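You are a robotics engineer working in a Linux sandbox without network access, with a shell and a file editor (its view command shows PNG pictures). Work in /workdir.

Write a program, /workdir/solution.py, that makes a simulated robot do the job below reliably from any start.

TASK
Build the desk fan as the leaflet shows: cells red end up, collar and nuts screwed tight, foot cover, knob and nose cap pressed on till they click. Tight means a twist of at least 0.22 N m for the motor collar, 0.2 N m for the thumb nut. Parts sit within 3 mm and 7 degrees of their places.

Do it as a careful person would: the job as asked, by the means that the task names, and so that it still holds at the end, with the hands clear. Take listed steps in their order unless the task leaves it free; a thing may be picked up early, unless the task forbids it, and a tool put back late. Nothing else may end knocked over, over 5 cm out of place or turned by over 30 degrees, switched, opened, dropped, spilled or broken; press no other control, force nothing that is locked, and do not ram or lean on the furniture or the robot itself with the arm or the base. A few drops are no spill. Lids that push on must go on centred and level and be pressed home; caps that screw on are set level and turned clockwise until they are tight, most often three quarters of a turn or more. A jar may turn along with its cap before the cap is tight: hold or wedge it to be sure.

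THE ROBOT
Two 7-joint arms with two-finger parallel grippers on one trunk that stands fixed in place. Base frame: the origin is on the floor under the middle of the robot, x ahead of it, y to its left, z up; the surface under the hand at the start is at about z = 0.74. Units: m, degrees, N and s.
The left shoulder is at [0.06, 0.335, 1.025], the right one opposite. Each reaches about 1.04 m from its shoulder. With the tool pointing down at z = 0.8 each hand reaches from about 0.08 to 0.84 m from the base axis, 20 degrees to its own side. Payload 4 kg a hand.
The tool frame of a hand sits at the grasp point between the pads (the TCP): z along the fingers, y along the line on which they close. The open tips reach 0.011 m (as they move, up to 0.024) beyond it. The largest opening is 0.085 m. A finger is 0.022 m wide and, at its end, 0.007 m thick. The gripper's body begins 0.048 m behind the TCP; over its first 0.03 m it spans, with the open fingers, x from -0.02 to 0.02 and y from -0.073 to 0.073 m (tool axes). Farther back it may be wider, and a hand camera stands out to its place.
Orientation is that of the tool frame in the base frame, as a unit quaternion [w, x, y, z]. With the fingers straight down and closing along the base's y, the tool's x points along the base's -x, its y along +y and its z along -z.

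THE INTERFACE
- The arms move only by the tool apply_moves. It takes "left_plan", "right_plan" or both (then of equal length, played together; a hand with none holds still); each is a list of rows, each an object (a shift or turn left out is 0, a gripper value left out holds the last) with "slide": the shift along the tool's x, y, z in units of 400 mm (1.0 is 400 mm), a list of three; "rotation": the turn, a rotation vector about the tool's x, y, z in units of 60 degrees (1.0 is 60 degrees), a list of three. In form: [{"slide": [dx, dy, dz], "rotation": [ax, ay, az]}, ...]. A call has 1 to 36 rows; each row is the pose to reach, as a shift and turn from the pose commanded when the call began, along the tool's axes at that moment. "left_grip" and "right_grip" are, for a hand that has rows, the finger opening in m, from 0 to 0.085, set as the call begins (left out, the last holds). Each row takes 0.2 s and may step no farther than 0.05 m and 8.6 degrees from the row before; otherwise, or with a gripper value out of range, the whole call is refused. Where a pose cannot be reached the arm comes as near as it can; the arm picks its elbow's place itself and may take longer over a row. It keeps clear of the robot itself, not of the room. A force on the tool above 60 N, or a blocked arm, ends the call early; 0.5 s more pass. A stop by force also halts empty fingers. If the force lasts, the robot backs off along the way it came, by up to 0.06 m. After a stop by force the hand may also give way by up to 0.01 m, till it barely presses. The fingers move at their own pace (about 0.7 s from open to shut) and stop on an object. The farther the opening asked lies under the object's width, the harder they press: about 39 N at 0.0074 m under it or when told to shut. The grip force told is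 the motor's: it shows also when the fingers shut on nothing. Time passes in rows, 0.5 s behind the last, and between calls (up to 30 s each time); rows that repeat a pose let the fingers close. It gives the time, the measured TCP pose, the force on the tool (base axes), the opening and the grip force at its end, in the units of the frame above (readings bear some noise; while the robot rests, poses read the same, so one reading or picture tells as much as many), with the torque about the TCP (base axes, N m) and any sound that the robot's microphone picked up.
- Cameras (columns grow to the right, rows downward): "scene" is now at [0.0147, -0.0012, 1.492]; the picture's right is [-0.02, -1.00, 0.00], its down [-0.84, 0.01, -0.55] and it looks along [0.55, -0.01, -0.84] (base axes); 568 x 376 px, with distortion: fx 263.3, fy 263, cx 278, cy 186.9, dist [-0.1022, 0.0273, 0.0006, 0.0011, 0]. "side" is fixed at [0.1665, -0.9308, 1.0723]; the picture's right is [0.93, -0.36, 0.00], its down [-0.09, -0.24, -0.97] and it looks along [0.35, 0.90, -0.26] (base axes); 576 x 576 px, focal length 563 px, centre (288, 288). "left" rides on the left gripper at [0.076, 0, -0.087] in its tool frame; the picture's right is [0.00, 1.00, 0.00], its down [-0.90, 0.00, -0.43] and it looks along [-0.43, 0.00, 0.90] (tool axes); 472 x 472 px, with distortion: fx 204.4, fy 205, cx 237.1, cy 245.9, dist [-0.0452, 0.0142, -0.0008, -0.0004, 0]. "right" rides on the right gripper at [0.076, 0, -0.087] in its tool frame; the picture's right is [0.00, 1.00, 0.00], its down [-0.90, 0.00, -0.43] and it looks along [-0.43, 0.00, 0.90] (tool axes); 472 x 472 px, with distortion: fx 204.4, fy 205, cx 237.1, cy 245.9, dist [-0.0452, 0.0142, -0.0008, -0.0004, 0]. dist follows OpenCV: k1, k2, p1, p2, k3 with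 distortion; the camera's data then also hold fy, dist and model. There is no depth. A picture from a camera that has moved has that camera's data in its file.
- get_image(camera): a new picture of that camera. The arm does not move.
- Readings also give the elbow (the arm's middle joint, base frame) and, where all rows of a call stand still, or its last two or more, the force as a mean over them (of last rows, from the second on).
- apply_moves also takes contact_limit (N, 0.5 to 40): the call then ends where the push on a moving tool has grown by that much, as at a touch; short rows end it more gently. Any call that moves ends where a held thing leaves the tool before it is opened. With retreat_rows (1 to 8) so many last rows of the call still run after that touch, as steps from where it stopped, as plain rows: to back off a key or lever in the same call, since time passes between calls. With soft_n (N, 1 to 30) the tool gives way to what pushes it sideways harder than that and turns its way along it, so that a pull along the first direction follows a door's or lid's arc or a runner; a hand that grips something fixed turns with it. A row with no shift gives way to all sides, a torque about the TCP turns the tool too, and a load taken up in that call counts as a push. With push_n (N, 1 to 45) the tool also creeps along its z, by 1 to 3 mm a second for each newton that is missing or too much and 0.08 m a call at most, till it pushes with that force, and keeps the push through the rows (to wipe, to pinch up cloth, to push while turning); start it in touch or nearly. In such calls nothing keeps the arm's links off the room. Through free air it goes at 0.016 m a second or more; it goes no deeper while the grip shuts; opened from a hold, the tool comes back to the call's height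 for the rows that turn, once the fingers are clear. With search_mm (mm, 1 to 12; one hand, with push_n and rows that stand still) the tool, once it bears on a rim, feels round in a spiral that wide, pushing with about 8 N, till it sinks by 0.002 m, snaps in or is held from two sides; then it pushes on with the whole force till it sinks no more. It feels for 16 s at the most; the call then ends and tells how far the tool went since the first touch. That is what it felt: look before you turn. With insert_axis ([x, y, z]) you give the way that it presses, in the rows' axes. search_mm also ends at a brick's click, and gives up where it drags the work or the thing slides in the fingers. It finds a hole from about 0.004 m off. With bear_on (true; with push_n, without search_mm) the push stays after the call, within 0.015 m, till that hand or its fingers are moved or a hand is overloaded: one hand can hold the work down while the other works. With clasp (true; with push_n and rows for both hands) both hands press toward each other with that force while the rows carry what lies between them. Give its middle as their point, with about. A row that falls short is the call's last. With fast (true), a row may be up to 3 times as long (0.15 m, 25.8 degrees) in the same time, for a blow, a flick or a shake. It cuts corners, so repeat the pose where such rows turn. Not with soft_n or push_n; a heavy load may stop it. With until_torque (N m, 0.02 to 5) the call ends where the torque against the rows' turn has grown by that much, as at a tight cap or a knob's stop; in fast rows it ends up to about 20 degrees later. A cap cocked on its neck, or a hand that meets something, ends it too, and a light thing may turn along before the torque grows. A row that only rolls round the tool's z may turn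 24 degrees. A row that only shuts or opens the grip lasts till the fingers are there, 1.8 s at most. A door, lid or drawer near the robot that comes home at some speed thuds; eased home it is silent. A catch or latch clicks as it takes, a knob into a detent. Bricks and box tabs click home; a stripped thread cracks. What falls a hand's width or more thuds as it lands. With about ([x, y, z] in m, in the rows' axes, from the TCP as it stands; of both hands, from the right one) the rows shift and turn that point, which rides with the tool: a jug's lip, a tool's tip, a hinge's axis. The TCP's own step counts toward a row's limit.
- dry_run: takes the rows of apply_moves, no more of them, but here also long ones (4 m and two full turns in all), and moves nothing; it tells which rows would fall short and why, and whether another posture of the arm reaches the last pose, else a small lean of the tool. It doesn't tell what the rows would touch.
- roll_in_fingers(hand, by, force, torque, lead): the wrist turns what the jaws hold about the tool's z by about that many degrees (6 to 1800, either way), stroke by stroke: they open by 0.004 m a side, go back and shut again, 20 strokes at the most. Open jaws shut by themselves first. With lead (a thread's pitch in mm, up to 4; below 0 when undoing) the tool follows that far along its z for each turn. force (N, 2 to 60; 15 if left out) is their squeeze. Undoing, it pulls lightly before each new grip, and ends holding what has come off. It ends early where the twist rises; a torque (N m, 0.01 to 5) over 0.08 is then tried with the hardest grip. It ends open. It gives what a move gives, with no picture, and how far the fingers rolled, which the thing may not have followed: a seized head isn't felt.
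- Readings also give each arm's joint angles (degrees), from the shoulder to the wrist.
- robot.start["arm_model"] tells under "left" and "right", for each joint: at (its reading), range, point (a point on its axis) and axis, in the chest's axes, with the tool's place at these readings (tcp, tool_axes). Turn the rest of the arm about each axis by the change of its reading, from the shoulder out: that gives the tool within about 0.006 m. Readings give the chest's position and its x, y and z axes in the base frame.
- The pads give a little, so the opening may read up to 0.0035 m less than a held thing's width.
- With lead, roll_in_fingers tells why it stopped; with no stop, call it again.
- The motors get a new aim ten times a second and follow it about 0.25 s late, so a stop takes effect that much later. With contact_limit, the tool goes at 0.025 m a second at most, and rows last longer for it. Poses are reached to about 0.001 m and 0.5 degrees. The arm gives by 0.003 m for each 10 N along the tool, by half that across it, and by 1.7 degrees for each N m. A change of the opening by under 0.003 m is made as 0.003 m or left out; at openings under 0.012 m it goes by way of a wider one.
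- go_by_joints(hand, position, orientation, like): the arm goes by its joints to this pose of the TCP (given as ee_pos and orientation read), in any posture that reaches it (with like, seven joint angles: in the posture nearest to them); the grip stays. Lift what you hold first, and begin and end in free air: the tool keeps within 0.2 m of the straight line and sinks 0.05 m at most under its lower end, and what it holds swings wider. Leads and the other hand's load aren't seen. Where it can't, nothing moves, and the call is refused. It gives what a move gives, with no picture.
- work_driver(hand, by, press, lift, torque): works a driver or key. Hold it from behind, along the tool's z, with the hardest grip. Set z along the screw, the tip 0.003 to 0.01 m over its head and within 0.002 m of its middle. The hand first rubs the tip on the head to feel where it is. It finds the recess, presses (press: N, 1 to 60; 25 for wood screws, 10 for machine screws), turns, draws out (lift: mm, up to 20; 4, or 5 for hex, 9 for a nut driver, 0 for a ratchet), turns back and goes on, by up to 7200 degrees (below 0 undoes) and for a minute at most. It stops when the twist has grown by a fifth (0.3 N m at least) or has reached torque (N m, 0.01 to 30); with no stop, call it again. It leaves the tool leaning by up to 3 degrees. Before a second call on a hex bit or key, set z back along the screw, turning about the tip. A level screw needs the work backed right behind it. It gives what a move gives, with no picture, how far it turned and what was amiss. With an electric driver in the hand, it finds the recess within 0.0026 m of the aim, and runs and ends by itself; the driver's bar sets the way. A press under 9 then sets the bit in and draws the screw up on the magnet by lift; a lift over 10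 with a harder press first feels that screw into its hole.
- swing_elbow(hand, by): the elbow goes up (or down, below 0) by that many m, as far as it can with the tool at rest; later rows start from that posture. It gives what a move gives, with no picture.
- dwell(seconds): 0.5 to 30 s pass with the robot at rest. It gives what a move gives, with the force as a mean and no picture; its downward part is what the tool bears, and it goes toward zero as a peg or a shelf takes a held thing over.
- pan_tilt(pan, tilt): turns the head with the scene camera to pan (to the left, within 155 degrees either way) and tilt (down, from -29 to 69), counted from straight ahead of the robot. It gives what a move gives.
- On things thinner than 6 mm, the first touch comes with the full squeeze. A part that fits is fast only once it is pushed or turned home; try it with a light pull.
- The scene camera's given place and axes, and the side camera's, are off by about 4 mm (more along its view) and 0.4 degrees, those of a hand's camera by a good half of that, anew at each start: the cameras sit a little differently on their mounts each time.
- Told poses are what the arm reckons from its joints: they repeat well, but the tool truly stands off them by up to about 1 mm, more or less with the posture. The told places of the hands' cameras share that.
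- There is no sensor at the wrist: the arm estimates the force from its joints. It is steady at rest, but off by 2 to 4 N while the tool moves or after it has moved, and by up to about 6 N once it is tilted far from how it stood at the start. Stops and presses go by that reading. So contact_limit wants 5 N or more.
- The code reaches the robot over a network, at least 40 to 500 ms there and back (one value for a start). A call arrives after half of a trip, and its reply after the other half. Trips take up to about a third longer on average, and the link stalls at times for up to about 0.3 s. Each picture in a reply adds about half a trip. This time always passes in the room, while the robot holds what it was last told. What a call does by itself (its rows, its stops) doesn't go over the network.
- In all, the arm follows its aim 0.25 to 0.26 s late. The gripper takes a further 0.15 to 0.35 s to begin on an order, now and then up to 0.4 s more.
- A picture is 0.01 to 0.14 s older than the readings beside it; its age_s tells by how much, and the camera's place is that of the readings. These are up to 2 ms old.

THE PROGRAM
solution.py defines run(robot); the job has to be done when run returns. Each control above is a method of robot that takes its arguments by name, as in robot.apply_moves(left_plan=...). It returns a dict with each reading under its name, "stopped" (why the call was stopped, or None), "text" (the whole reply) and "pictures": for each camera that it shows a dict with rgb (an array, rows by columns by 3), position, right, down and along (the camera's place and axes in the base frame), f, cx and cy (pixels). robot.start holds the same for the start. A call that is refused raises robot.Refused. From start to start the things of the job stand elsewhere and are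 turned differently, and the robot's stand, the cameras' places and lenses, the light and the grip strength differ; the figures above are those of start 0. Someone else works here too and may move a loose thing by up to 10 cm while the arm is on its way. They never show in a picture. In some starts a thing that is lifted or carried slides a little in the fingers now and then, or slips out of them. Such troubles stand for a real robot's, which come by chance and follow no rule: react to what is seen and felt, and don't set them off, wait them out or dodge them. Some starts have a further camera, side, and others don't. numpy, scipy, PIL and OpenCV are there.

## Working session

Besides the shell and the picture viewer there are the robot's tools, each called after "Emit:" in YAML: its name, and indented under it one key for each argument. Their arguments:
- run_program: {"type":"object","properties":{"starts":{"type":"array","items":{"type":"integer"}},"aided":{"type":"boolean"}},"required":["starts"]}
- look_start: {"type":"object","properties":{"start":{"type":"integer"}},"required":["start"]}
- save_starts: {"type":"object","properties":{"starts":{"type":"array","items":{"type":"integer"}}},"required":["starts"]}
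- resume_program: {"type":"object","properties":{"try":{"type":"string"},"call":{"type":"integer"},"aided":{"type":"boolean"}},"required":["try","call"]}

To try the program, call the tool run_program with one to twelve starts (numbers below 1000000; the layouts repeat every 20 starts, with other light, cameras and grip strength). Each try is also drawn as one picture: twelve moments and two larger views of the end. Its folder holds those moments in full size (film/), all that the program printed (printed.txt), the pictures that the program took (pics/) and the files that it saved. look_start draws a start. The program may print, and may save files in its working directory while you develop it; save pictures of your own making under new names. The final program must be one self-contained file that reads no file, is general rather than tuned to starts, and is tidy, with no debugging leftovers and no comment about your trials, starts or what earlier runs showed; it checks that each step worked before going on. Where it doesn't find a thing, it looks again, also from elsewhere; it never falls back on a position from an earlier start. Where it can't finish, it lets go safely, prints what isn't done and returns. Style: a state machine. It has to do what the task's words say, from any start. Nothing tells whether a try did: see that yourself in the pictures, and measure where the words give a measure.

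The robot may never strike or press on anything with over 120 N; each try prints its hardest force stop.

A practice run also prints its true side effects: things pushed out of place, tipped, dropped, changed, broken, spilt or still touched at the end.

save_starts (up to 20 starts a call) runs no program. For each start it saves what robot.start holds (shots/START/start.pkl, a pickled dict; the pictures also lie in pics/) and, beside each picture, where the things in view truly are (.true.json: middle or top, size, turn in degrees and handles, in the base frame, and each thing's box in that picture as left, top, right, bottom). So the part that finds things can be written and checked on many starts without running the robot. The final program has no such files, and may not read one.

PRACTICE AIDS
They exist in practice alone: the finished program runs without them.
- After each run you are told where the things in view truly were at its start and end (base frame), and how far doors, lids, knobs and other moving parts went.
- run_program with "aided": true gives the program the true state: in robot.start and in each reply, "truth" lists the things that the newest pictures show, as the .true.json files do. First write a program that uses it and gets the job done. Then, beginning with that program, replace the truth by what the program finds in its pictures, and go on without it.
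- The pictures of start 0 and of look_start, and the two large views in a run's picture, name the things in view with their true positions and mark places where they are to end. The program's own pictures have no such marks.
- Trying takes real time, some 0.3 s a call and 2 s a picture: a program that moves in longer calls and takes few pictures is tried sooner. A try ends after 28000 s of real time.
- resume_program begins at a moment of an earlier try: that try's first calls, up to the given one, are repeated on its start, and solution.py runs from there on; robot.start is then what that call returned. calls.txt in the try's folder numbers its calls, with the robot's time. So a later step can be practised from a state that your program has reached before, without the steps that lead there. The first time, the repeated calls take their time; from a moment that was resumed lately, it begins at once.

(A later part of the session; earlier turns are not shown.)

```bash
cd /workdir; cat src/d_bench.py
```

```text
# ---------------------------------------------------------------- the bench as far as it is known

TABLE_HEIGHT = 0.74
FIXED = 1e-4
LYING_FLAT = (4, 4, 0.3, 0.2, 0.2, 5)     # the freedom of a fit: mm and degrees
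IN_JIG = (1.5, 1.5, 0.5, FIXED, FIXED, 0.5)
LEANING = (4, 4, 4, 8, 8, 8)
LEAST_MERIT, GOOD_MERIT = 0.22, 0.42
NEARBY = 0.13
PLACED = 3 * MM
ASTRAY, ASKEW = 5 * MM, 12                # a part that seems farther off than this has missed its seat


@dataclass(eq=False)
class Part(Body):
    """pose is None while the part is lost or in a hand."""
    kind: Kind = None
    seat: int = None                # the seat that it is in
    last_seen: np.ndarray = None
    disturbed: bool = False         # it may lie any way up
    fast: bool = False              # it has clicked, or has been felt to be tight
    tries: int = 0
    rests: tuple = ()               # the poses that it has lain in

    def place(self, pose):
        self.pose = pose
        if pose is not None:
            self.last_seen = self.middle


@dataclass
class Sighting:
    pose: np.ndarray
    freedom: tuple
    colour: float       # the share of its pixels that have the right colour
    edges: float        # the share of its edge points that have an edge under them
    count: int          # how many edge points show
    hole: float
    adrift: float       # how far it floats over all else or is sunk into the floor

    @property
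    def merit(self):
        doubt = (0.85 if self.freedom == LEANING else 1) / (1 + (self.adrift / (6 * MM)) ** 4)
        return self.colour * self.edges * doubt * (1 + 0.15 * self.hole)


class Bench:
    def __init__(self):
        self.base, self.jig, self.tray = Body(BASE), Body(JIG), Body(TRAY)
        self.fixtures = []
        self.parts = [Part(kind.shape, kind=kind) for kind in LEAFLET_ORDER for _ in kind.seats]
        self.table = TABLE_HEIGHT
        self.outline = None     # of all that stood on the table at the start

    def bodies(self, *without):
        return [body for body in (self.base, self.jig, self.tray, *self.fixtures, *self.parts)
                if body.pose is not None and body not in without]

    def assembly(self):
        return [self.base, *[part for part in self.parts if part.seat is not None]]

    def seat(self, kind, number):
        return self.base.pose @ frame(kind.seats[number])

    def free_seats(self, kind):
        taken = [part.seat for part in self.parts if part.kind is kind]
        return [number for number in range(len(kind.seats)) if number not in taken]

    def seat_under(self, part):
        """The seat that the part has entered, and how far it is from home."""
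        for number in self.free_seats(part.kind):
            seat = nearest_likeness(part.kind, self.seat(part.kind, number), part.pose)
            offset = part.middle - apply(seat, part.shape.middle)
            askew = norm(turn_of(seat[:3, :3].T @ part.pose[:3, :3])[:3 if part.kind.symmetry else 2])
            if norm(offset[:2]) < ASTRAY and askew < ASKEW \
                    and -ASTRAY < offset[2] < max(part.kind.catch + PLACED, part.kind.entry - 2 * MM):
                return number, offset[2]
        return None, None

    def cloud(self, *without):
        return np.vstack([apply(body.pose, body.shape.cloud) for body in self.bodies(*without)])

    def skyline(self, *without):
        return Skyline(self.cloud(*without), self.floor)

    def floor(self, points):
        """The height of the table or the tray under the points."""
        if self.tray.pose is None:
            return np.full(np.shape(points)[:-1], self.table)
        return self.table + TRAY_FLOOR * np.all(abs(apply(inverse(self.tray.pose), points)[..., :2]) < TRAY_HALF, axis=-1)

    def ground(self, low, high, gap, *without):
        """A grid of points on whatever is uppermost."""
        points = level_grid(low, high, self.table, gap)
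        tops = np.full(points.shape[:2], 0.0)
        cloud = self.cloud(*without)
        cells = np.round((cloud[:, :2] - low) / gap).astype(int)
        inside = np.all((cells >= 0) & (cells < tops.shape[::-1]), axis=1)
        np.maximum.at(tops, (cells[inside, 1], cells[inside, 0]), cloud[inside, 2])
        points[..., 2] = np.maximum(self.floor(points), cv2.morphologyEx(tops, cv2.MORPH_CLOSE, np.ones((3, 3))))
        return points

    def free_spots(self, part, radius, near):
        """A few spots of level floor with room for the part, each with a cost."""
        points = level_grid(self.outline.min(axis=0), self.outline.max(axis=0), 0, 0.01).reshape(-1, 3)
        points[:, 2] = self.floor(points)
        inside = np.array([cv2.pointPolygonTest(self.outline, tuple(point[:2]), True) for point in points])
        room = cKDTree(self.cloud(part)[:, :2]).query(points[:, :2])[0] - radius
        for other in set(self.bodies(part)) & set(self.parts):
            room[norm((points - other.middle)[:, :2]) < 0.7 * other.shape.radius] = 0
        costs = 6 * norm((points - near)[:, :2]) + 25 * np.maximum(0, 0.04 - room)
        costs[(inside < 0.03) | (room < 8 * MM)] = np.inf
        spots = []
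        while len(spots) < 6 and costs.min() < np.inf:
            spots.append((points[costs.argmin()], costs.min()))
            costs[norm(points - spots[-1][0]) < 0.05] = np.inf
        return spots

    def find_fixtures(self, view):
        """Finds the jig, the tray and the leaflet roughly in a view of the whole table; tells whether it did."""
        view.learn_table(np.array([0.58, -0.05, self.table]))
        points = level_grid((0.2, -0.9), (1.1, 0.6), self.table + 5 * MM, 3 * MM)
        teal = points[top_view([view], 'teal', points) > 0.5]
        for body, colour, bridged in ((self.jig, 'red', 0.03), (self.tray, 'tray', 0.01)):
            size = np.sort(np.ptp(body.shape.corners, axis=0)[:2])
            found = [self.square_pose(body, middle, yaw)
                     for middle, sides, yaw in blobs(top_view([view], colour, points) > 0.4, points, 6 * MM, bridged)
                     if norm(np.sort(sides) - size) < 0.08]
            if body is self.jig:
                found = [pose for pose in found if np.sum(norm(teal - pose[:3, 3]) < 0.075) > 200]
            else:
                found = [pose for pose in found if norm(pose[:3, 3] - self.jig.pose[:3, 3]) < 0.5]
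            if not found:
                return False
            body.pose = found[0]
        self.base.pose = self.jig.pose.copy()
        self.fixtures = [Body(LEAFLET, find_leaflet(view, self.jig.pose[:3, 3]))]
        return True

    def move_base(self, motion):
        for body in self.assembly():
            body.pose = motion @ body.pose

    def fit_base(self, views, held):
        """Follows the base as it shifts in the jig, if enough of it shows."""
        others = [held, *[body for body in self.bodies() if body not in self.assembly()]]
        moved = fit(self.assembly(), views, others, IN_JIG, (3, 2, 2, 1.5))
        if edge_support([Body(body.shape, moved @ body.pose) for body in self.assembly()], views, others)[0] > 0.3:
            self.move_base(moved)

    def fit_mount(self, camera, views):
        """Fits the empty base and the camera's mount together; tells how well they agree.

        The base's rims have two edges each, which a fit can mistake for one another, so it has many goes.
        """
        best = 0, self.base.pose, np.eye(4)
        for step in (3 * MM, 2 * MM):
            _, start, mount = best
            for shift in itertools.product((0, -step, step), repeat=3):
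                camera.mount_error = frame(mount[:3, 3] + shift)
                pose = fit([Body(BASE, start)], views, [self.jig], (3, 3, 0.7, FIXED, FIXED, 1),
                           (6, 5, 4, 3, 3, 2, 2, 1.5, 1.5), camera=camera) @ start
                best = max(best, (edge_support([Body(BASE, pose)], views, [self.jig])[0], pose, camera.mount_error),
                           key=lambda go: go[0])
        support, self.base.pose, camera.mount_error = best
        self.jig.pose = self.base.pose.copy()
        return support

    def fit_jig(self, views):
        middle = self.jig.middle[:2]
        points = level_grid(middle - 0.2, middle + 0.2, self.table + 5 * MM, 2 * MM)
        for centre, _, yaw in blobs(top_view(views, 'red', points) > 0.5, points, 6 * MM, 0.03)[:1]:
            self.jig.pose = self.square_pose(self.jig, centre, yaw)
            self.base.pose = self.jig.pose.copy()

    def square_pose(self, body, middle, yaw):
        """The pose of a plate on the table that is about square with the robot, from its blob."""
        return frame([*middle, self.table], turn(Z, wrap(4 * yaw) / 4)) @ frame(-body.shape.middle * (1 - Z))

    def sighting(self, part, pose, views, freedom=None, patches=None):
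        """How well the views bear out the part in this pose, or in the one that its edges are fitted to."""
        others = self.bodies(part)
        if freedom:
            pose = fit([Body(part.shape, pose)], views, others, freedom, (5, 4, 3, 2, 2, 1.5)) @ pose
        body = Body(part.shape, pose)
        patches = patches or [Patch(view, part.shape, body.middle, 1.3 * part.shape.radius, others) for view in views]
        cloud = apply(pose, part.shape.cloud)
        adrift = (cloud[:, 2] - self.floor(cloud)).min()
        if adrift > 2 * MM:
            adrift = min(adrift, cKDTree(cloud).query(self.cloud(part), distance_upper_bound=0.03)[0].min())
        return Sighting(pose, freedom, colour_match(patches, pose), *edge_support([body], views, others),
                        hole_shows(views, part.kind, pose) if part.kind.hole else 0, adrift)

    def identify(self, part, mark, point, views, upright=False):
        """The best sighting of the part, any way up, with that mark over this point of the ground."""
        kind, shape, others = part.kind, part.shape, self.bodies(part)
        mark = mark.corners.mean(axis=0)
        reach = norm(shape.corners - mark).max()
        patches = [Patch(view, shape, point + 0.4 * reach * Z, 1.15 * reach + 0.006, others) for view in views]
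        trials = [(up, LYING_FLAT) for up in faces(kind)[:1 if upright else None]]
        if not upright and norm(self.cloud(part)[:, :2] - point[:2]).min() < reach:
            trials += [(up, LEANING) for up in faces(kind) + slants(kind)]
        found = []
        for up, freedom in trials:
            poses = []
            for yaw in np.arange(0, (kind.symmetry or 1) if abs(up[2]) == 1 else 360, min(15, 0.6 / shape.radius)):
                axes = turn(Z, yaw) @ swing(up, Z)
                poses.append(frame(point - axes @ mark * (1, 1, 0) - (shape.corners @ axes[2]).min() * Z, axes))
            best = max(poses, key=lambda pose: colour_match(patches, pose))
            if colour_match(patches, best) < 0.2:
                continue
            best = climb(patches, best, shape, freedom)
            if colour_match(patches, best) < 0.4:
                continue
            found.append(self.sighting(part, best, views, freedom, patches))
            if abs(up[2]) < 0.1 and not kind.reversible:
                other_way = turned(found[-1].pose, turn(best[:3, :3] @ up, 180), apply(found[-1].pose, shape.middle))
                found.append(self.sighting(part, other_way, views, freedom, patches))
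        return max(found, key=lambda sighting: sighting.merit, default=None)

    def clues(self, part, mark, views, low, high):
        """Points of the ground between low and high over which an unexplained blob may be that mark."""
        size = np.sort(np.ptp(mark.corners, axis=0))
        hollow = getattr(mark, 'bore', 0) > 0.5 * size[2] / 2
        ground = self.ground(low, high, 2 * MM, part)
        found = []
        for height in {mark.corners[:, 2].mean(), min(np.ptp(part.shape.corners, axis=0)) / 2}:
            share = top_view(views, mark.colour, ground + height * Z, self.bodies(part))
            for least in (0.55, 0.25):
                for middle, sides, _ in blobs(share > least, ground, 0 if hollow else min(0.5 * size[0], 0.012)):
                    if 0.4 * size[1] < max(sides) + 2 * MM < 2.6 * part.shape.radius \
                            and all(norm(point[:2] - middle) > 0.5 * size[1] for point in found):
                        column, row = np.round((middle - low) / (2 * MM)).astype(int)
                        heights = ground[max(0, row - 2):row + 3, max(0, column - 2):column + 3, 2]
                        found.append(np.append(middle, np.median(heights)))
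        return found

    def search(self, part, views, low, high, upright=False):
        """All sightings of the part in the views, the best first."""
        found = [self.identify(part, mark, point, views, upright)
                 for mark in part.shape.marks for point in self.clues(part, mark, views, low, high)]
        found = sorted(filter(None, found), key=lambda sighting: -sighting.merit)
        middles = [apply(sighting.pose, part.shape.middle) for sighting in found]
        return [sighting for n, sighting in enumerate(found) if sighting.merit > LEAST_MERIT
                and all(norm(middles[n] - better) > part.shape.radius for better in middles[:n])]

    def take_stock(self, kind, views, low, high):
        """Finds the parts of a kind as they were laid out, and the holders that cells stand in."""
        missing = [part for part in self.parts if part.kind is kind and part.pose is None]
        sample = Part(CELL_IN_HOLDER if kind is CELL else kind.shape, kind=kind)
        found = self.search(sample, views, low, high, upright=kind is not COVER) if missing else []
        for part, sighting in zip(missing, found):
            part.place(sighting.pose)
            if kind is CELL:
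                self.fixtures.append(Body(CELL_HOLDER, sighting.pose))

    def locate(self, part, views):
        """Fits the part to the views where it was, or else looks for it round there; tells whether they show it."""
        found = []
        if part.pose is not None:
            found = [self.sighting(part, part.pose, views, LYING_FLAT if self.lies_flat(part) else LEANING)]
        any_way_up = part.disturbed or not found or found[0].hole < 0
        if any_way_up or found[0].merit < GOOD_MERIT:
            low, high = part.last_seen[:2] - NEARBY, part.last_seen[:2] + NEARBY
            found += self.search(part, views, low, high, upright=not any_way_up and part.pose[2, 2] > 0.99)
        best = max(found, default=None,
                   key=lambda sighting: sighting.merit - norm(apply(sighting.pose, part.shape.middle) - part.last_seen) * 2)
        part.place(best.pose if best and best.merit > LEAST_MERIT else None)
        return part.pose is not None

    def still_there(self, part, view, earlier):
        """Whether a new view shows the part where the earlier ones did; it is fitted to them all."""
        if self.sighting(part, part.pose, [view]).colour < 0.4:
            return False
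        freedom = LYING_FLAT if self.lies_flat(part) else LEANING
        alone = self.sighting(part, part.pose, [view], freedom)
        if norm(apply(alone.pose, part.shape.middle) - part.middle) > 3 * MM:
            return False
        part.place(self.sighting(part, part.pose, [view, *earlier], freedom).pose)
        return True

    def lies_flat(self, part):
        return abs(part.pose[2, :3]).max() > np.cos(np.radians(1.5))

    def check_neighbours(self, part, views):
        """Finds again those loose parts round the part that the views no longer show in their places."""
        for other in self.parts:
            if other is not part and other.seat is None and other.pose is not None \
                    and norm(other.middle - part.last_seen) < NEARBY + other.shape.radius:
                sighting = self.sighting(other, other.pose, views)
                if sighting.count > 40 and sighting.colour < 0.3 and not self.locate(other, views):
                    other.disturbed = True


def find_leaflet(view, jig):
    """The leaflet's pose, from the line behind the jig along which the table gives way to paper."""
    best, gap = (-np.inf, None), 4 * MM
    for yaw in range(-30, 31, 2):
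        pose = frame(jig, turn(Z, yaw))
        points = apply(pose, level_grid((0.08, -0.4), (0.3, 0.4), 0, gap))
        paper = view.sample(view.tones[..., 2].copy(), points) > view.camera.table_tone[2] + 0.35
        paper = cv2.blur(np.float32(paper & (view.sample(view.share('teal'), points) < 0.5)), (3, round(LEAFLET_WIDTH / gap)))
        step = paper[:, 4:] - paper[:, :-4]
        row, column = np.unravel_index(step.argmax(), step.shape)
        if step.max() > best[0]:
            best = step.max(), frame(points[row, column + 2], pose[:3, :3] @ turn(Y, LEAFLET_LEAN))
    return best[1]


def likenesses(kind, pose):
    """The poses in which the part looks the same as in this one."""
    level = np.cross(Z, pose[:3, 2])
    if not kind.symmetry and norm(level) > 0.05:
        pose = frame(pose[:3, 3], swing(pose[:3, 1], unit(level) * np.sign(level @ pose[:3, 1] + 1e-9)) @ pose[:3, :3])
    flips = [np.eye(4)] + [turned(np.eye(4), turn(X, 180), kind.shape.middle)] * kind.reversible
    return [pose @ flip @ frame(axes=turn(Z, a)) for flip in flips for a in range(0, 360, kind.symmetry or 15)]


def nearest_likeness(kind, pose, other):
    return min(likenesses(kind, pose), key=lambda likeness: norm((likeness - other)[:3, :3].ravel()))


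def alike(kind, pose, other):
    return norm(apply(pose, kind.shape.middle) - apply(other, kind.shape.middle)) < 0.04 \
        and norm(turn_of(nearest_likeness(kind, pose, other)[:3, :3].T @ other[:3, :3])) < 25


def faces(kind):
    """The part's own directions that can point up when it lies flat."""
    ups = [Z] if kind.reversible else [Z, -Z]
    return ups + ([X, Y] if kind.symmetry == 180 else [X] if kind.shape.radius < 0.05 else [])


def slants(kind):
    """Those that may point up when it leans on something."""
    angles = (25, 60, 120, 155) if kind.shape.radius < 0.05 else (20,)
    return [turn(axis, a) @ Z for a in angles for axis in ((X, Y) if kind.symmetry == 180 else (Y,))]
```

```bash
cd /workdir; cat src/e_arm.py src/f_plan.py
```

```text
# ---------------------------------------------------------------- an arm

SHOULDERS = {'left': np.array([0.06, 0.335, 1.025]), 'right': np.array([0.06, -0.335, 1.025])}
UPPER_ARM, FOREARM, HAND = 0.4207, 0.3144, 0.3095
STRETCH = (0.29, 0.726)     # from the shoulder to the wrist
MOST_BEND, MOST_TWIST = 110, 140
ELBOW_UP = [0, 20, 0, 80, 0, 80, 0]
WIDE_OPEN = 0.085
TRAVEL_GAP = 14 * MM
ROW_TURN, MOST_ROWS = 8.4, 36
GIVE = 0.3 * MM     # for each newton along the tool
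WRIST_GIVE, WRIST_PLAY = 1.7, 0.25  # degrees: for each N m, and from friction alone
PUSH_STEP = 1.5 * MM


class Slipped(Exception):
    """The part has left the fingers."""


class Blocked(Exception):
    """A move through free air met something or fell short."""


def pointing(direction, yaw):
    """The tool's axes with the fingers along direction and the camera on the side of yaw."""
    return swing(-Z, direction) @ turn(Z, yaw) @ np.diag([1.0, -1, -1])


def raised(pose, height):
    return shifted(pose, height * Z)


class Arm:
    def __init__(self, robot, side, bench):
        self.robot, self.side, self.bench = robot, side, bench
        self.shoulder = SHOULDERS[side]
        self.home = frame(self.shoulder * (0, 1.55, 1) + 0.36 * X, pointing(-Z, 0))
        self.camera = Camera(robot.start['pictures'][side])
        self.reading = robot.start
        self.aim = self.pose    # the commanded pose, from which rows are counted
        self.load = None        # the held part's body, posed in the tool's frame
        self.clicks = 0         # how many have been heard

    @property
    def pose(self):
        w, x, y, z = self.reading[self.side + '_orientation']
        return frame(self.reading[self.side + '_ee_pos'], Rotation.from_quat([x, y, z, w]).as_matrix())

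    @property
    def width(self):
        return self.reading[self.side + '_grip_width']

    @property
    def force(self):
        return np.array(self.reading[self.side + '_contact_force'])

    @property
    def held(self):
        return Body(self.load.shape, self.pose @ self.load.pose)

    # ---- reach

    def to_wrist(self, pose):
        return pose[:3, 3] - HAND * pose[:3, 2] - self.shoulder

    def twist(self, pose):
        """About what the last joint reads in this pose."""
        return wrap(bearing(swing(pose[:3, 2], -Z) @ pose[:3, 0]) - bearing(self.to_wrist(pose)))

    def overreach(self, pose):
        """1 if the wrist would be too far out or bent too far, -1 if it would be too near, else 0."""
        offset = self.to_wrist(pose)
        length = norm(offset)
        if length < STRETCH[0] or offset[0] < 0.1:
            return -1
        if length > STRETCH[1]:
            return 1
        dip = np.degrees(np.arccos((FOREARM ** 2 + length ** 2 - UPPER_ARM ** 2) / (2 * FOREARM * length)))
        return int(angle(turn(unit(np.cross(Z, offset)), dip) @ offset, pose[:3, 2]) > MOST_BEND)

    def strain(self, pose):
        """How awkward the pose is; infinite if it is out of reach."""
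        twist = self.twist(pose)
        if abs(twist) > MOST_TWIST or self.overreach(pose):
            return np.inf
        stretch = max(0, norm(self.to_wrist(pose)) - 0.7)
        return (twist / 130) ** 2 + (angle(pose[:3, 2], -Z) / 35) ** 2 + (stretch / 0.04) ** 2

    def within_reach(self, pose, about):
        """The pose, leant about a point as far as it takes to reach it."""
        side = unit(np.cross(about - self.shoulder, Z))
        for _ in range(30):
            way = self.overreach(pose)
            if not way:
                break
            pose = turned(pose, turn(side, 2 * way), about)
        return pose

    # ---- moves

    def between(self, a, b, step, step_turn=ROW_TURN):
        """Poses from a to b; the hand turns the way round that its last joint allows."""
        yaws = [bearing(self.to_wrist(pose)) + self.twist(pose) for pose in (a, b)]
        lean = turn_of(swing(a[:3, 2], b[:3, 2]))
        shift = b[:3, 3] - a[:3, 3]
        count = max(1, int(np.ceil(max(norm(shift) / step, (norm(lean) + abs(yaws[1] - yaws[0])) / step_turn) - 1e-6)))
        return [frame(a[:3, 3] + t * shift, pointing(turn(lean, t) @ a[:3, 2], yaws[0] + t * (yaws[1] - yaws[0])))
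                for t in np.arange(1, count + 1) / count]

    def rows(self, poses):
        steps = [inverse(self.aim) @ pose for pose in poses]
        return [{'slide': (step[:3, 3] / 0.4).tolist(), 'rotation': (turn_of(step[:3, :3]) / 60).tolist()} for step in steps]

    def move(self, *goals, step=0.04, opening=None, rest=0, **stops):
        """Goes straight from goal to goal. Tells whether one of the stops asked for ended the move."""
        path = [pose for a, b in zip((self.aim, *goals), goals) for pose in self.between(a, b, step)]
        path += path[-1:] * rest
        options = stops if opening is None else {**stops, self.side + '_grip': float(np.clip(opening, 0, WIDE_OPEN))}
        for first in range(0, len(path), MOST_ROWS):
            poses = path[first:first + MOST_ROWS]
            self.reading = self.robot.apply_moves(**{self.side + '_plan': self.rows(poses)}, **options)
            self.clicks += any(sound in str(self.reading.get('heard')) for sound in ('click', 'snap'))
            stopped, short = self.reading['stopped'], 'out of reach' in self.reading['text']
            self.aim = self.pose if stopped or short else poses[-1]
            if self.load and opening is None and ('left the tool' in (stopped or '') or self.width < 2 * MM):
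                raise Slipped
            if stopped and not stops or short and norm(poses[-1][:3, 3] - self.pose[:3, 3]) > 4 * MM:
                raise Blocked(stopped or 'the arm fell short')
            if stopped:
                return True
        return False

    def grip(self, opening):
        self.move(self.aim, opening=opening)

    def settle(self):
        """Takes the little that the joints' friction left over into the next move."""
        if norm(self.force) > 15:
            raise Blocked('the hand leans on something')
        self.aim = self.pose

    def approach(self, pose):
        self.move(pose, step=0.012, rest=2)
        self.settle()

    def feel(self, pose, force, step=4 * MM):
        """Goes toward the pose till it meets that force; tells whether it did."""
        return self.move(pose, step=step, rest=1, contact_limit=force)

    def feel_round(self, force):
        """Feels in a spiral for the hole under the held part and pushes it in; gives the pose that it ends in."""
        self.move(self.aim, rest=1, push_n=force, search_mm=4, insert_axis=(-self.aim[2, :3]).tolist())
        pose = self.pose
        self.aim = raised(pose, -max(0, self.force[2]) * GIVE)
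        self.move(pose, step=2 * MM)
        return pose

    def push(self, force):
        """Presses down step by step till something clicks or that force is reached, and eases off again."""
        clicks, most = self.clicks, self.force[2] + force
        for _ in range(int(force * 2 * GIVE / PUSH_STEP) + 4):
            self.feel(raised(self.aim, -PUSH_STEP), 25)
            if self.clicks > clicks or self.force[2] > most:
                break
        self.move(raised(self.aim, self.pose[2, 3] - self.aim[2, 3]), step=5 * MM, contact_limit=40)

    def wind(self, axis, degrees, pitch=0, **options):
        """Turns about an upright axis, following a thread of that pitch."""
        angles = spaced(0, abs(degrees), ROW_TURN - 0.1)[1:] * np.sign(degrees)
        return self.move(*[raised(turned(self.aim, turn(Z, a), axis), pitch * a / 360) for a in angles], **options)

    def untwist(self, opening):
        """Opens the fingers and tells the clockwise twist that they held.

        It shows more clearly than in the torque readings in how far the wrist has given way and springs back.
        """
        bent = self.pose[:3, :3]
        self.move(self.aim, opening=opening, rest=2)
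        given, sprung = (turn_of(bent @ pose[:3, :3].T)[2] for pose in (self.aim, self.pose))
        return min(given - WRIST_PLAY, sprung) / WRIST_GIVE

    def turned_since(self, pose, most):
        """By how much the hand has turned about the upright since it was in that pose; most is what was asked."""
        return most / 2 + wrap(bearing(self.aim[:3, 1]) - bearing(pose[:3, 1]) - most / 2)

    def headroom(self, pose, skyline, opening):
        """How far the hand has to rise from this pose to pass over everything, with its load."""
        rise = skyline.rise(pose, hand_boxes(0, opening, TRAVEL_GAP))
        if self.load:
            rise = max(rise, skyline.rise(pose @ self.load.pose, solid_boxes(self.load.shape, TRAVEL_GAP)))
        return rise + TRAVEL_GAP

    def travel(self, goal, opening=None):
        """Goes to the goal up, over and down, as high as it takes to pass what stands between."""
        self.raise_elbow()
        skyline, widest = self.bench.skyline(), max(self.width, opening or 0)
        step = 0.02 if self.load else 0.035
        path = [self.aim, *self.between(self.aim, goal, step)]
        for _ in range(2):
            heights = maximum_filter1d([pose[2, 3] + self.headroom(pose, skyline, widest) for pose in path], 3)
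            heights = np.maximum(heights, [pose[2, 3] for pose in path])
            heights = np.minimum(np.maximum.accumulate(heights), np.maximum.accumulate(heights[::-1])[::-1])
            path = [raised(pose, height - pose[2, 3]) for pose, height in zip(path, heights)]
            path = [self.within_reach(pose, pose[:3, 3]) for pose in path]
        if opening is not None and path[0][2, 3] > self.aim[2, 3] + MM:
            self.move(path[0], step=step)
        corner = path[-1:] * 2 * int(path[-1][2, 3] > goal[2, 3] + MM)    # the arm lags, and would cut it
        self.move(*path, *corner, goal, step=1.3 * step, opening=opening, rest=2)
        self.settle()

    def raise_elbow(self):
        """Brings the elbow back up if it has drifted to one side, where it costs the last joint its range."""
        axis, elbow = unit(self.to_wrist(self.pose)), self.reading[self.side + '_elbow'] - self.shoulder
        spoke = elbow - (elbow @ axis) * axis
        droop = norm(spoke) * norm(axis[:2]) - spoke[2]
        if droop > 0.07 * norm(spoke):
            self.reading = self.robot.swing_elbow(hand=self.side, by=float(droop))
            self.aim = self.pose

    def unfold(self):
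        """Goes home in the posture that the reach is reckoned for."""
        x, y, z, w = Rotation.from_matrix(self.home[:3, :3]).as_quat()
        self.reading = self.robot.go_by_joints(hand=self.side, position=self.home[:3, 3].tolist(),
                                               orientation=[w, x, y, z], like=ELBOW_UP)
        self.aim = self.pose

    def park(self):
        if norm(self.pose[:3, 3] - self.home[:3, 3]) > 0.02:
            self.travel(self.home)

    # ---- pictures

    def view(self):
        picture = self.robot.get_image(camera=self.side)['pictures'][self.side]
        return View(self.camera, picture, Body(hand_shape(self.width), self.pose))

    def look(self, target, distance, slope=0, side=0, twist=0):
        """A view of the target from slope degrees off the vertical, toward side, counted from the shoulder's side."""
        outward, skyline = bearing(target - self.shoulder), self.bench.skyline()
        sight = turn(np.cross(heading(outward + side), Z), slope) @ -Z
        axes = pointing(unit(sight - Z + 0.25 * heading(outward + twist)), outward + twist)
        for distance in distance + np.arange(0, 0.2, 0.01):
            pose = self.within_reach(frame(target - distance * sight - axes @ CAMERA, axes), target)
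            if self.headroom(pose, skyline, WIDE_OPEN) <= 0:
                break
        self.travel(pose, WIDE_OPEN)
        return self.view()


# ---------------------------------------------------------------- planning a grasp

SLANTS = (0, 8, 15, 22, 30, 37, 45, 53, 60, 75, 90, 105, 120, 127, 135, 143, 150, 165, 180)
MOST_LEAN = 62
PLAYS = (14 * MM, 7 * MM)       # by how much the fingers are wider than the part on their way in
TIGHT, ROOMY, UNDER = 1.5 * MM, 6 * MM, 1.2 * MM    # gaps beside and under the fingers
LIFT = 0.05
LEAST_STROKE = 40


@dataclass
class Stance:
    pose: np.ndarray    # the part's
    opening: float
    fall: float         # the part is let go this far over the pose
    cost: float


@dataclass
class Plan:
    arm: Arm
    grip: Grip
    hold: np.ndarray    # the tool's pose in the part's frame
    start: Stance
    goal: Stance
    seat: int           # None if the part is only put down
    cost: float
    in_place: bool = False  # the part has entered its seat already, and is not to be lifted


def holds(kind, seating):
    """Each grip with the tool's pose in the part's frame, and what that costs; a slanted pad takes it near its corner."""
    for grip, slant in itertools.product(kind.grips, sorted({*SLANTS, *np.negative(SLANTS[:-1])}, key=abs)):
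        if seating and (not grip.fits or abs(slant) > MOST_LEAN):
            continue
        depths = spaced(*grip.depth, max(1.5 * MM, np.ptp(grip.depth) / 4))[::-1]
        for closing, depth in itertools.product([Y] if grip.across is None else [grip.across, -grip.across], depths):
            along = turn(closing, slant) @ (X if abs(closing[2]) == 1 else -Z)
            axes = np.column_stack([np.cross(closing, along), closing, along])
            aside = 5 * MM * np.clip(axes[2, 0] / 0.3, -1, 1) * (abs(slant) < 45 and abs(closing[2]) < 1)
            hold = frame(grip.centre + axes @ (aside, 0, depth - fingertip(grip.width)), axes)
            yield grip, hold, 0.8 * ((grip.depth[1] - depth) / np.ptp(grip.depth)) ** 2


def crowding(tool, grip, opening, skyline, beside):
    """How far the hand would have to rise for its fingers to close, with that gap beside them."""
    return skyline.rise(tool, hand_boxes(grip.width, opening, beside)) + UNDER


def best_stance(arm, grip, hold, choices, skyline, rise, most_fall, most_cost, shape=None):
    """Of the part's poses with their costs, the one in which the arm best has it in this hold.

    If the part's shape is given, the hand has to come down over that too.
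    """
    ranked = []
    for pose, cost in choices:
        tool = pose @ hold
        if angle(tool[:3, 2], -Z) <= MOST_LEAN and abs(tool[2, 1]) < 0.3 and arm.strain(tool) < np.inf:
            ranked.append((cost + arm.strain(raised(tool, rise)) + 4 * abs(tool[2, 1]), pose))
    best = None
    for (cost, pose), play in itertools.product(sorted(ranked, key=lambda choice: choice[0]), PLAYS):
        if cost >= most_cost:
            break
        tool, opening = pose @ hold, min(grip.width + play, WIDE_OPEN)
        if shape and crowding(tool, grip, opening, Skyline(apply(pose, shape.cloud)), TIGHT) > 0:
            continue
        fall = max(0, crowding(tool, grip, opening, skyline, TIGHT))
        if fall <= most_fall:
            cost += fall / 0.01 + 0.3 * PLAYS.index(play) + (crowding(tool, grip, opening, skyline, ROOMY) > fall + MM)
            if cost < most_cost:
                best, most_cost = Stance(pose, opening, fall, cost), cost
    return best


def stroke_range(arm, tool, axis, grip, opening, skyline, step):
    """How far the hand can turn about an upright axis: clockwise and counterclockwise, in degrees."""
    limits = []
    for way in (-step, step):
        free = 0
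        while abs(free) < 2 * MOST_TWIST:
            pose = turned(tool, turn(Z, free + way), axis)
            if arm.strain(pose) == np.inf or crowding(pose, grip, opening, skyline, TIGHT) > 0:
                break
            free += way
        limits.append(free)
    return limits


def goal_stance(arm, kind, grip, hold, goals, skyline, seating, most_cost=np.inf):
    """The best stance at one of the goals; a part that only slides into its seat may be let go a little over it."""
    rise = kind.entry + 0.025 if seating else LIFT
    most_fall = np.clip(kind.entry - 6 * MM, 0, 12 * MM) * (seating and kind.joint == 'slide')
    goal = best_stance(arm, grip, hold, goals, skyline, rise, most_fall, most_cost)
    if goal and seating and kind.joint == 'screw':
        span = np.ptp(stroke_range(arm, goal.pose @ hold, goal.pose[:3, 3], grip, goal.opening, skyline, 4))
        if span < LEAST_STROKE:
            return None
        goal.cost += 200 / span - 0.7
    return goal


def best_plan(arm, bench, part, goals, seat=None):
    """The cheapest way for the arm to take the part to one of the goals, which come with their costs."""
    kind, skyline, best = part.kind, bench.skyline(part), None
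    starts = [(pose, 0) for pose in likenesses(kind, part.pose)]
    for grip, hold, cost in holds(kind, seat is not None):
        left = (best.cost if best else np.inf) - cost
        start = best_stance(arm, grip, hold, starts, skyline, LIFT, 0, left, kind.shape)
        goal = start and goal_stance(arm, kind, grip, hold, goals, skyline, seat is not None, left - start.cost)
        if goal and start.cost + goal.cost < left:
            best = Plan(arm, grip, hold, start, goal, seat, cost + start.cost + goal.cost)
    return best


def seat_goals(bench, kind, seat):
    return [(pose, 0) for pose in likenesses(kind, bench.seat(kind, seat))]


def rest_goals(arm, bench, part, up, near):
    """New poses on free spots with this direction of the part up, best those with its top or an end toward the arm."""
    kind, tip = part.kind, swing(up, Z)
    corners = (kind.shape.corners - kind.shape.middle) @ tip.T
    lengthwise = np.argmax(np.ptp(kind.shape.corners, axis=0) * (1 - abs(up)))
    goals = []
    for spot, cost in bench.free_spots(part, norm(corners[:, :2]).max(), near):
        for yaw in range(0, 360, 15):
            axes = turn(Z, yaw) @ tip
            pose = frame(spot - corners[:, 2].min() * Z - axes @ kind.shape.middle, axes)
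            outward = unit((spot - arm.shoulder)[:2]) @ axes[:2]
            if not any(alike(kind, pose, old) for old in part.rests):
                goals.append((pose, cost + 1 + (-abs(outward[1]) if lengthwise == 1 else outward[2])))
    return goals
```

```bash
cd /workdir; cat src/g_machine.py
```

```text
# ---------------------------------------------------------------- the state machine

MOST_TRIES, MOST_SECONDS = 14, 4500
HOVER, RAKE = 14 * MM, 0.075
TOUCH, GRIPPED_PRESS, FINGERTIP_PRESS = 6, 22, 46   # N
TIGHT_TWIST, STOP_TWIST = 0.27, 0.35                # N m
TEST_TURN, MOST_STROKES = 12, 90


class GiveUp(Exception):
    """The job cannot be taken any farther."""


class Job:
    """Each state is a method that returns the next state."""

    def __init__(self, robot):
        self.robot, self.bench = robot, Bench()
        self.arms = [Arm(robot, side, self.bench) for side in SHOULDERS]
        self.arm, self.part, self.plan = self.arms[0], None, None
        self.views = []         # of the part, since it was last moved
        self.load_support = 0   # how clearly the held part's edges showed when it was taken

    def work(self):
        state = self.survey
        while state:
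            if self.arm.reading['time_s'] > MOST_SECONDS and not self.arm.load:
                raise GiveUp('the work takes too long')
            try:
                state = state()
            except Slipped:
                state = self.dropped
            except (Blocked, self.robot.Refused) as reason:
                print('Blocked:', reason)
                self.count_try()
                state = self.back_off

    def count_try(self):
        if self.part is None:
            raise GiveUp('the arms cannot look round the bench')
        self.part.tries += 1
        if self.part.tries > MOST_TRIES:
            raise GiveUp(f'the {self.part.kind.name} does not go into its place')

    def use(self, arm):
        if arm is not self.arm:
            self.arm.park()
        self.arm = arm
        return arm

    def arms_for(self, point):
        """The arms, the one on the point's side of the jig first."""
        return self.arms if point[1] > self.bench.jig.pose[1, 3] + 0.08 else self.arms[::-1]

    # ---- finding things

    def survey(self):
        bench = self.bench
        for arm in self.arms:
            arm.unfold()
        for pan, tilt in ((-8, 48), (-20, 55), (5, 42)):
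            self.robot.pan_tilt(pan=pan, tilt=tilt)
            picture = self.robot.get_image(camera='scene')['pictures']['scene']
            if bench.find_fixtures(View(Camera(picture), picture)):
                break
        else:
            raise GiveUp('the jig and the tray are not to be seen')
        views = []
        for arm, side in zip(self.arms, (1, -1)):
            self.calibrate(self.use(arm))
            views.append([arm.look(bench.base.pose[:3, 3] + (x, side * y, 0), 0.25) for x in (0.07, -0.13) for y in (0.22, 0.38)])
        left, right = views
        outline = Body(TRAY_OUTLINE, bench.tray.pose)
        bench.tray.pose = fit([outline], right, [bench.base], (8, 8, FIXED, FIXED, FIXED, 3), (8, 6, 4, 3)) @ outline.pose
        middle, tray = bench.base.pose[:2, 3], bench.tray.pose[:2, 3]
        for kind in (DRUM, GUARD, ROTOR, COVER):
            bench.take_stock(kind, left, middle + (-0.3, 0.08), middle + (0.36, 0.56))
        for kind in (CELL, SWITCH, MOTOR, COLLAR, KNOB, BUSH, NUT, CAP):
            bench.take_stock(kind, right, tray - 0.18, tray + 0.18)
        bench.outline = cv2.convexHull(bench.cloud(*bench.fixtures)[:, :2].astype(np.float32))[:, 0]
        return self.choose

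    def calibrate(self, arm):
        """Learns how the arm's camera sits, from views of the base from all round."""
        bench = self.bench
        for distance, least_support in ((0.19, 0.66), (0.23, 0.6), (0.16, 0.45)):
            middle = bench.base.pose[:3, 3] + (-0.025, 0, 0.02)
            views = [arm.look(middle, distance, *stand) for stand in ((0, 0, 0), (35, 0, 0), (25, 70, 80), (25, -70, -80))]
            views[0].learn_table(bench.base.pose[:3, 3])
            if arm is self.arms[0]:
                bench.fit_jig(views)
            if bench.fit_mount(arm.camera, views) > least_support:
                return
        raise GiveUp('the base is not to be made out in the jig')

    def choose(self):
        """Takes up the next part of the leaflet."""
        waiting = [part for part in self.bench.parts if part.seat is None]
        if not waiting:
            return None
        self.part = min((part for part in waiting if part.kind is waiting[0].kind), key=lambda part: part.pose is None)
        return self.look

    def look(self):
        """Looks at the part from close by."""
        bench, part = self.bench, self.part
        self.count_try()
        if part.last_seen is None:
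            return self.search
        target = part.last_seen
        arm = self.use(self.arms_for(target)[0])
        stands = [(35, 0), (0, 0)]
        if part.disturbed:
            stands = [(35, 110), (35, -110)] + stands
        elif part.pose is not None and abs(part.pose[2, 2]) < 0.5:
            stands[0] = 45, wrap(2 * (bearing(part.pose[:3, 2]) - bearing(target - arm.shoulder))) / 2
        self.views = [arm.look(target, 0.13 + 0.6 * part.shape.radius, *stand) for stand in stands]
        if not bench.locate(part, self.views):
            return self.search
        if norm(part.middle - target) > 0.03:
            return self.look
        part.disturbed = False
        bench.check_neighbours(part, self.views)
        return self.make_plan

    def search(self):
        """Looks for a lost part round where it was, and then all over the bench."""
        bench, part = self.bench, self.part
        part.disturbed, middle = True, bench.base.pose[:3, 3]
        spots = [middle + (x, y, 0) for x in (-0.17, -0.02, 0.12) for y in np.arange(-0.48, 0.5, 0.16)]
        likeliest = part.last_seen
        if likeliest is None:
            likeliest = bench.tray.middle if part.shape.radius < 0.05 else middle + 0.3 * Y
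        for spot in sorted(spots, key=lambda spot: norm(spot - likeliest)):
            arm = self.use(self.arms_for(spot)[0])
            views = [arm.look(spot, 0.22, slope) for slope in (0, 25)]
            found = bench.search(part, views, spot[:2] - NEARBY, spot[:2] + NEARBY)
            if found:
                part.place(found[0].pose)
                return self.look
        raise GiveUp(f'the {part.kind.name} is not to be found')

    # ---- moving a part

    def destinations(self, arm, body, seat):
        """Where the arm may take the part, the best first: the seat or None, and the poses with their costs."""
        bench, part = self.bench, self.part
        if seat is not None:
            yield seat, seat_goals(bench, part.kind, seat)
        for up in [Z] if body.pose[2, 2] > 0.7 else [Z, Y, -Y, X, -X]:
            near = body.middle if up @ body.pose[2, :3] < 0.99 else bench.base.pose[:3, 3] - 0.1 * X
            yield None, rest_goals(arm, bench, part, up, near)

    def make_plan(self):
        """Plans to take the part to its seat, or else to put it down in a better way."""
        bench, part, arms = self.bench, self.part, self.arms_for(self.part.middle)
        seat, height = bench.seat_under(part)
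        if seat is not None and height < PLACED and (part.fast or part.kind.joint == 'slide'):
            return self.done(seat)
        in_place, part.fast = seat is not None, False
        if in_place:
            part.place(raised(nearest_likeness(part.kind, bench.seat(part.kind, seat), part.pose), max(0, height)))
        else:
            seat, part.rests = bench.free_seats(part.kind)[0], (*part.rests, part.pose)
        for choices in zip(*[self.destinations(arm, part, seat) for arm in arms]):
            for arm, (number, goals) in zip(arms, choices):
                self.plan = best_plan(arm, bench, part, goals, number)
                if self.plan and (number is not None or not in_place):
                    self.plan.in_place = in_place
                    return self.pick
        print(f'The {part.kind.name} seems to lie where the fingers cannot take it.')
        part.disturbed, part.tries = True, part.tries + 2
        return self.look if in_place else self.rake

    def rake(self):
        """If the part lies too far out, draws it toward the arm with the closed fingertips behind it."""
        part = self.part
        arm = self.use(self.arms_for(part.middle)[0])
        outward = unit((part.middle - arm.shoulder) * (1 - Z))
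        tip = part.middle + outward * (((apply(part.pose, part.shape.cloud) - part.middle) @ outward).max() + 0.035)
        upright = frame(tip + (fingertip(0) + 3 * MM) * Z, pointing(-Z, bearing(outward)))
        tool = arm.within_reach(upright, tip)
        if arm.overreach(upright) <= 0 or self.bench.skyline().rise(tool, hand_boxes(0, 0, 3 * MM)) > 0:
            return self.look
        arm.travel(tool, 0)
        arm.feel(shifted(tool, -RAKE * outward), 10)
        return self.back_off

    def pick(self):
        """Makes sure from just over the part that it is still there, and takes it."""
        bench, part, plan = self.bench, self.part, self.plan
        arm, part.pose = self.use(plan.arm), plan.start.pose
        tool = part.pose @ plan.hold
        over = Skyline(apply(part.pose, part.shape.cloud)).rise(tool, hand_boxes(0, plan.start.opening, 0))
        arm.travel(arm.within_reach(raised(tool, over + 6 * MM), tool[:3, 3]), plan.start.opening)
        if not bench.still_there(part, arm.view(), self.views):
            return self.look
        part.disturbed = True
        if arm.feel(part.pose @ plan.hold, 8, step=5 * MM):
            return self.back_off
        arm.grip(0)
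        if not -4 * MM < arm.width - plan.grip.width < 2.5 * MM:
            arm.grip(plan.start.opening)
            return self.back_off
        pose = inverse(arm.pose) @ part.pose
        arm.load, part.pose = Body(part.shape, shifted(pose, -apply(pose, plan.grip.centre) * Y)), None
        part.disturbed, self.load_support = False, self.fit_load(arm.view())
        if plan.in_place:
            return self.insert
        arm.move(raised(arm.aim, 0.02), step=0.01)
        return self.carry

    def fit_load(self, view):
        """Fits the held part's place between the fingers a little better; tells how clearly its edges show there.

        A part that is pinched far off its axis may have turned about the pads.
        """
        arm, held = self.arm, self.arm.held
        pinch, axes = apply(held.pose, self.plan.grip.centre), turn(Z, bearing(arm.pose[:3, 1]) - 90)
        yaws, freedom = [0], (1, 0.6, 0.1, 0.3, 0.3, 1)
        if norm((held.middle - pinch)[:2]) > 0.06:
            yaws, freedom = range(-6, 7, 2), (2, 0.8, 0.1, 0.3, 0.3, 2)
        guesses = [Body(held.shape, turned(held.pose, turn(Z, yaw), pinch)) for yaw in yaws]
        support, best = best_fit(guesses, view, freedom, axes=axes)
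        arm.load.pose = inverse(arm.pose) @ best.pose
        return support

    def load_has_slid(self, view):
        """Follows the held part in the fingers. One that is held off its middle can swing as well as slide."""
        arm, held = self.arm, self.arm.held
        pinch = apply(held.pose, self.plan.grip.centre)
        slide = fit_slide(held, arm.pose[:3, 2], view, self.bench.bodies())
        arm.load.pose = shifted(arm.load.pose, slide * Z)
        support, before = self.fit_load(view), self.load_support
        self.load_support = support
        if support < 0.7 * before and norm(held.middle - pinch) > 12 * MM:
            better, swung = fit_swing(held, arm.pose, pinch, view)
            if better > max(0.3, 1.4 * support):
                arm.load.pose = inverse(arm.pose) @ swung.pose
                self.load_support = self.fit_load(view)
                return True
        return slide > 2.5 * MM

    def goal_tool(self):
        """The tool's pose with the part at its goal."""
        plan, goal = self.plan, self.plan.goal.pose
        if plan.seat is not None:
            goal = nearest_likeness(self.part.kind, self.bench.seat(self.part.kind, plan.seat), goal)
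        return goal @ inverse(self.arm.load.pose)

    def carry(self):
        """Takes the part to just over its goal, and looks how it and its seat stand."""
        arm, seating = self.arm, self.plan.seat is not None
        arm.travel(raised(self.goal_tool(), self.part.kind.entry * seating + HOVER))
        view = arm.view()
        if self.load_has_slid(view):
            print(f'The {self.part.kind.name} has slid in the fingers.')
            self.count_try()
            return self.new_goal
        if not seating:
            return self.put_down
        self.bench.fit_base([view], arm.held)
        return self.insert

    def new_goal(self):
        """Finds a goal for the part as it is held now."""
        arm, plan, skyline = self.arm, self.plan, self.bench.skyline()
        plan.hold = inverse(arm.load.pose)
        for seat, goals in self.destinations(arm, arm.held, plan.seat):
            goal = goal_stance(arm, self.part.kind, plan.grip, plan.hold, goals, skyline, seat is not None)
            if goal:
                plan.goal, plan.seat = goal, seat
                return self.carry
        self.lay_aside()
        return self.look

    def let_go(self, opening):
        arm, pose = self.arm, self.arm.held.pose
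        arm.load = None
        self.part.place(pose)
        arm.grip(opening)

    def put_down(self):
        self.arm.feel(raised(self.goal_tool(), -3 * MM), TOUCH)
        self.let_go(self.plan.goal.opening)
        self.part.place(self.plan.goal.pose)
        return self.look

    def lay_aside(self):
        """Lowers the held part on to the nearest free spot, whichever way up it is, and lets go."""
        arm, held = self.arm, self.arm.held
        spots = self.bench.free_spots(self.part, held.shape.radius + 0.01, held.middle)
        pose = shifted(arm.pose, (spots[0][0] - held.middle) * (1 - Z)) if spots else arm.pose
        pose = raised(pose, arm.headroom(pose, self.bench.skyline(), arm.width))
        arm.travel(arm.within_reach(pose, pose[:3, 3]))
        arm.feel(raised(arm.aim, -0.1), TOUCH)
        self.part.disturbed = True
        self.let_go(arm.width + PLAYS[0])

    def dropped(self):
        arm, part = self.arm, self.part
        print(f'The {part.kind.name} has slipped out of the fingers.')
        part.last_seen = np.append(arm.held.middle[:2], self.bench.table + 0.02)
        part.pose, part.disturbed, arm.load = None, True, None
        arm.grip(self.plan.grip.width + PLAYS[-1])
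        return self.back_off

    def back_off(self):
        """Draws the hand back up. With the part still in it, it is tried again, or now and then taken anew."""
        arm, kind = self.arm, self.part.kind
        if arm.load and self.plan.seat is not None and kind.catch \
                and norm(arm.held.pose[:3, 3] - self.bench.seat(kind, self.plan.seat)[:3, 3]) < kind.catch + MM:
            self.let_go(self.plan.goal.opening)
        arm.move(arm.within_reach(raised(arm.pose, 0.03), arm.pose[:3, 3]), step=0.01)
        if not arm.load:
            return self.look
        if self.part.tries % 3:
            return self.carry
        self.plan.seat = None
        return self.new_goal

    # ---- fitting a part

    def gap(self):
        """How far the held part is over its seat."""
        return self.arm.pose[2, 3] - self.goal_tool()[2, 3]

    def insert(self):
        """Lowers the part into its seat, feeling round for it if it meets a rim."""
        arm, kind, tool, fall = self.arm, self.part.kind, self.goal_tool(), self.plan.goal.fall
        if self.gap() > kind.entry + 4 * MM:
            arm.approach(raised(tool, kind.entry + 4 * MM))
        arm.clicks, depth = 0, tool[2, 3] + (fall or -2 * MM)
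        caught = max(fall, kind.catch) + 2.5 * MM
        for force in (TOUCH + 2, GRIPPED_PRESS - 2, None):
            if not arm.feel(raised(tool, depth - tool[2, 3]), TOUCH) or self.gap() < caught:
                return self.fasten()
            if force:
                tool = arm.feel_round(force)
        self.count_try()
        return self.back_off

    def fasten(self):
        return {'slide': self.release, 'click': self.press, 'screw': self.screw}[self.part.kind.joint]

    def press(self):
        """Presses the part home in the fingers."""
        arm = self.arm
        if not arm.clicks:
            arm.push(GRIPPED_PRESS)
        self.part.fast, arm.clicks = arm.clicks > 0, 0
        self.let_go(self.plan.goal.opening)
        return self.check if self.part.fast else self.press_with_tips

    def press_with_tips(self):
        """Presses harder than the pads hold: with the fingertips on the part's top, either side of its middle."""
        arm, part = self.arm, self.part
        seat = self.bench.seat(part.kind, self.plan.seat)
        top, opening = apply(seat, np.ptp(part.shape.corners[:, 2]) * Z), 0.3 * self.plan.grip.width
        axes = swing(arm.pose[:3, 2], -Z) @ arm.pose[:3, :3]
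        tool = arm.within_reach(frame(top + fingertip(opening) * Z, axes), top)
        arm.travel(raised(tool, part.kind.catch + HOVER))
        arm.move(arm.aim, opening=opening, rest=4)
        arm.feel(raised(tool, -3 * MM), TOUCH)
        arm.push(FINGERTIP_PRESS)
        part.fast, arm.clicks = arm.clicks > 0, 0
        return self.check

    def screw(self):
        """Turns the part clockwise, stroke by stroke, till it holds a twist that shows it to be tight."""
        arm, kind = self.arm, self.part.kind
        axis, opening = arm.held.pose[:3, 3], self.plan.grip.width + PLAYS[-1]
        height, (clockwise, back) = self.screwing_height(axis, opening)
        end, at, total = clockwise + TEST_TURN, 0, 0
        for _ in range(MOST_STROKES):
            before = arm.aim
            if arm.wind(axis, end - at, kind.pitch, until_torque=STOP_TWIST):
                arm.wind(axis, -TEST_TURN, rest=1)
            done = arm.turned_since(before, end - at)
            at, total = at + done, total - done
            self.part.fast = arm.untwist(opening) > TIGHT_TWIST
            if self.part.fast or total > 360 * (kind.catch + 3 * MM) / kind.pitch:
                break
            if at < end + 2 * TEST_TURN:
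                before = arm.aim
                arm.wind(axis, back - at)
                at += arm.turned_since(before, back - at)
            arm.move(raised(arm.aim, height - arm.aim[2, 3]))
            arm.grip(0)
        return self.release

    def screwing_height(self, axis, opening):
        """The hand's height for a deep grip on the part once it is home, and how far the hand can turn there."""
        arm, grip, skyline = self.arm, self.plan.grip, self.bench.skyline()
        spare = grip.depth[1] - fingertip(grip.width) + apply(arm.load.pose, grip.centre)[2]
        choices = []
        for deeper in np.array([1, 0.5, 0]) * max(0, spare) * -arm.aim[2, 2]:
            tool = raised(arm.aim, -self.gap() - deeper)
            choices.append((tool[2, 3], stroke_range(arm, tool, axis, grip, opening, skyline, 4)))
        return next(choice for choice in choices if np.ptp(choice[1]) >= 0.7 * np.ptp(choices[-1][1]))

    def release(self):
        self.let_go(self.plan.goal.opening)
        return self.check

    def check(self):
        """Looks whether the part is in its seat, and has not stuck on the way down."""
        arm, bench, part = self.arm, self.bench, self.part
        part.place(nearest_likeness(part.kind, bench.seat(part.kind, self.plan.seat), part.pose))
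        self.views = [arm.look(part.middle, 0.12 + 0.6 * part.shape.radius, *stand) for stand in ((10, 0), (40, 30))]
        best = max((bench.sighting(part, raised(part.pose, height * MM), self.views, LEANING) for height in (0, 3, 6)),
                   key=lambda sighting: sighting.merit)
        offset = apply(best.pose, part.shape.middle) - part.middle
        least_merit = 0.35 if part.shape.radius > 0.05 else 0.12
        if best.merit < least_merit or norm(offset[:2]) > PLACED + MM or offset[2] > PLACED:
            part.place(best.pose)
            part.disturbed = True
        elif part.fast or part.kind.joint == 'slide':
            return self.done(self.plan.seat)
        return self.look

    def done(self, seat):
        part = self.part
        part.seat, part.pose = seat, nearest_likeness(part.kind, self.bench.seat(part.kind, seat), part.pose)
        print(f'The {part.kind.name} is in its place.')
        return self.choose

    # ---- the end

    def finish(self):
        """Puts down what is held, takes the hands clear and says what is left to do."""
        for step in (self.lay_aside, self.lay_aside, lambda: self.let_go(WIDE_OPEN)):
            if self.arm.load:
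                with contextlib.suppress(Slipped, Blocked, self.robot.Refused):
                    step()
        for arm in self.arms * 2:
            with contextlib.suppress(Blocked, self.robot.Refused):
                arm.park()
        left = [part.kind.name for part in self.bench.parts if part.seat is None]
        print('Not done: ' + ', '.join(left) if left else 'The fan is built.')


def run(robot):
    job = Job(robot)
    try:
        job.work()
    except GiveUp as reason:
        print('Giving up:', reason)
    job.finish()
```

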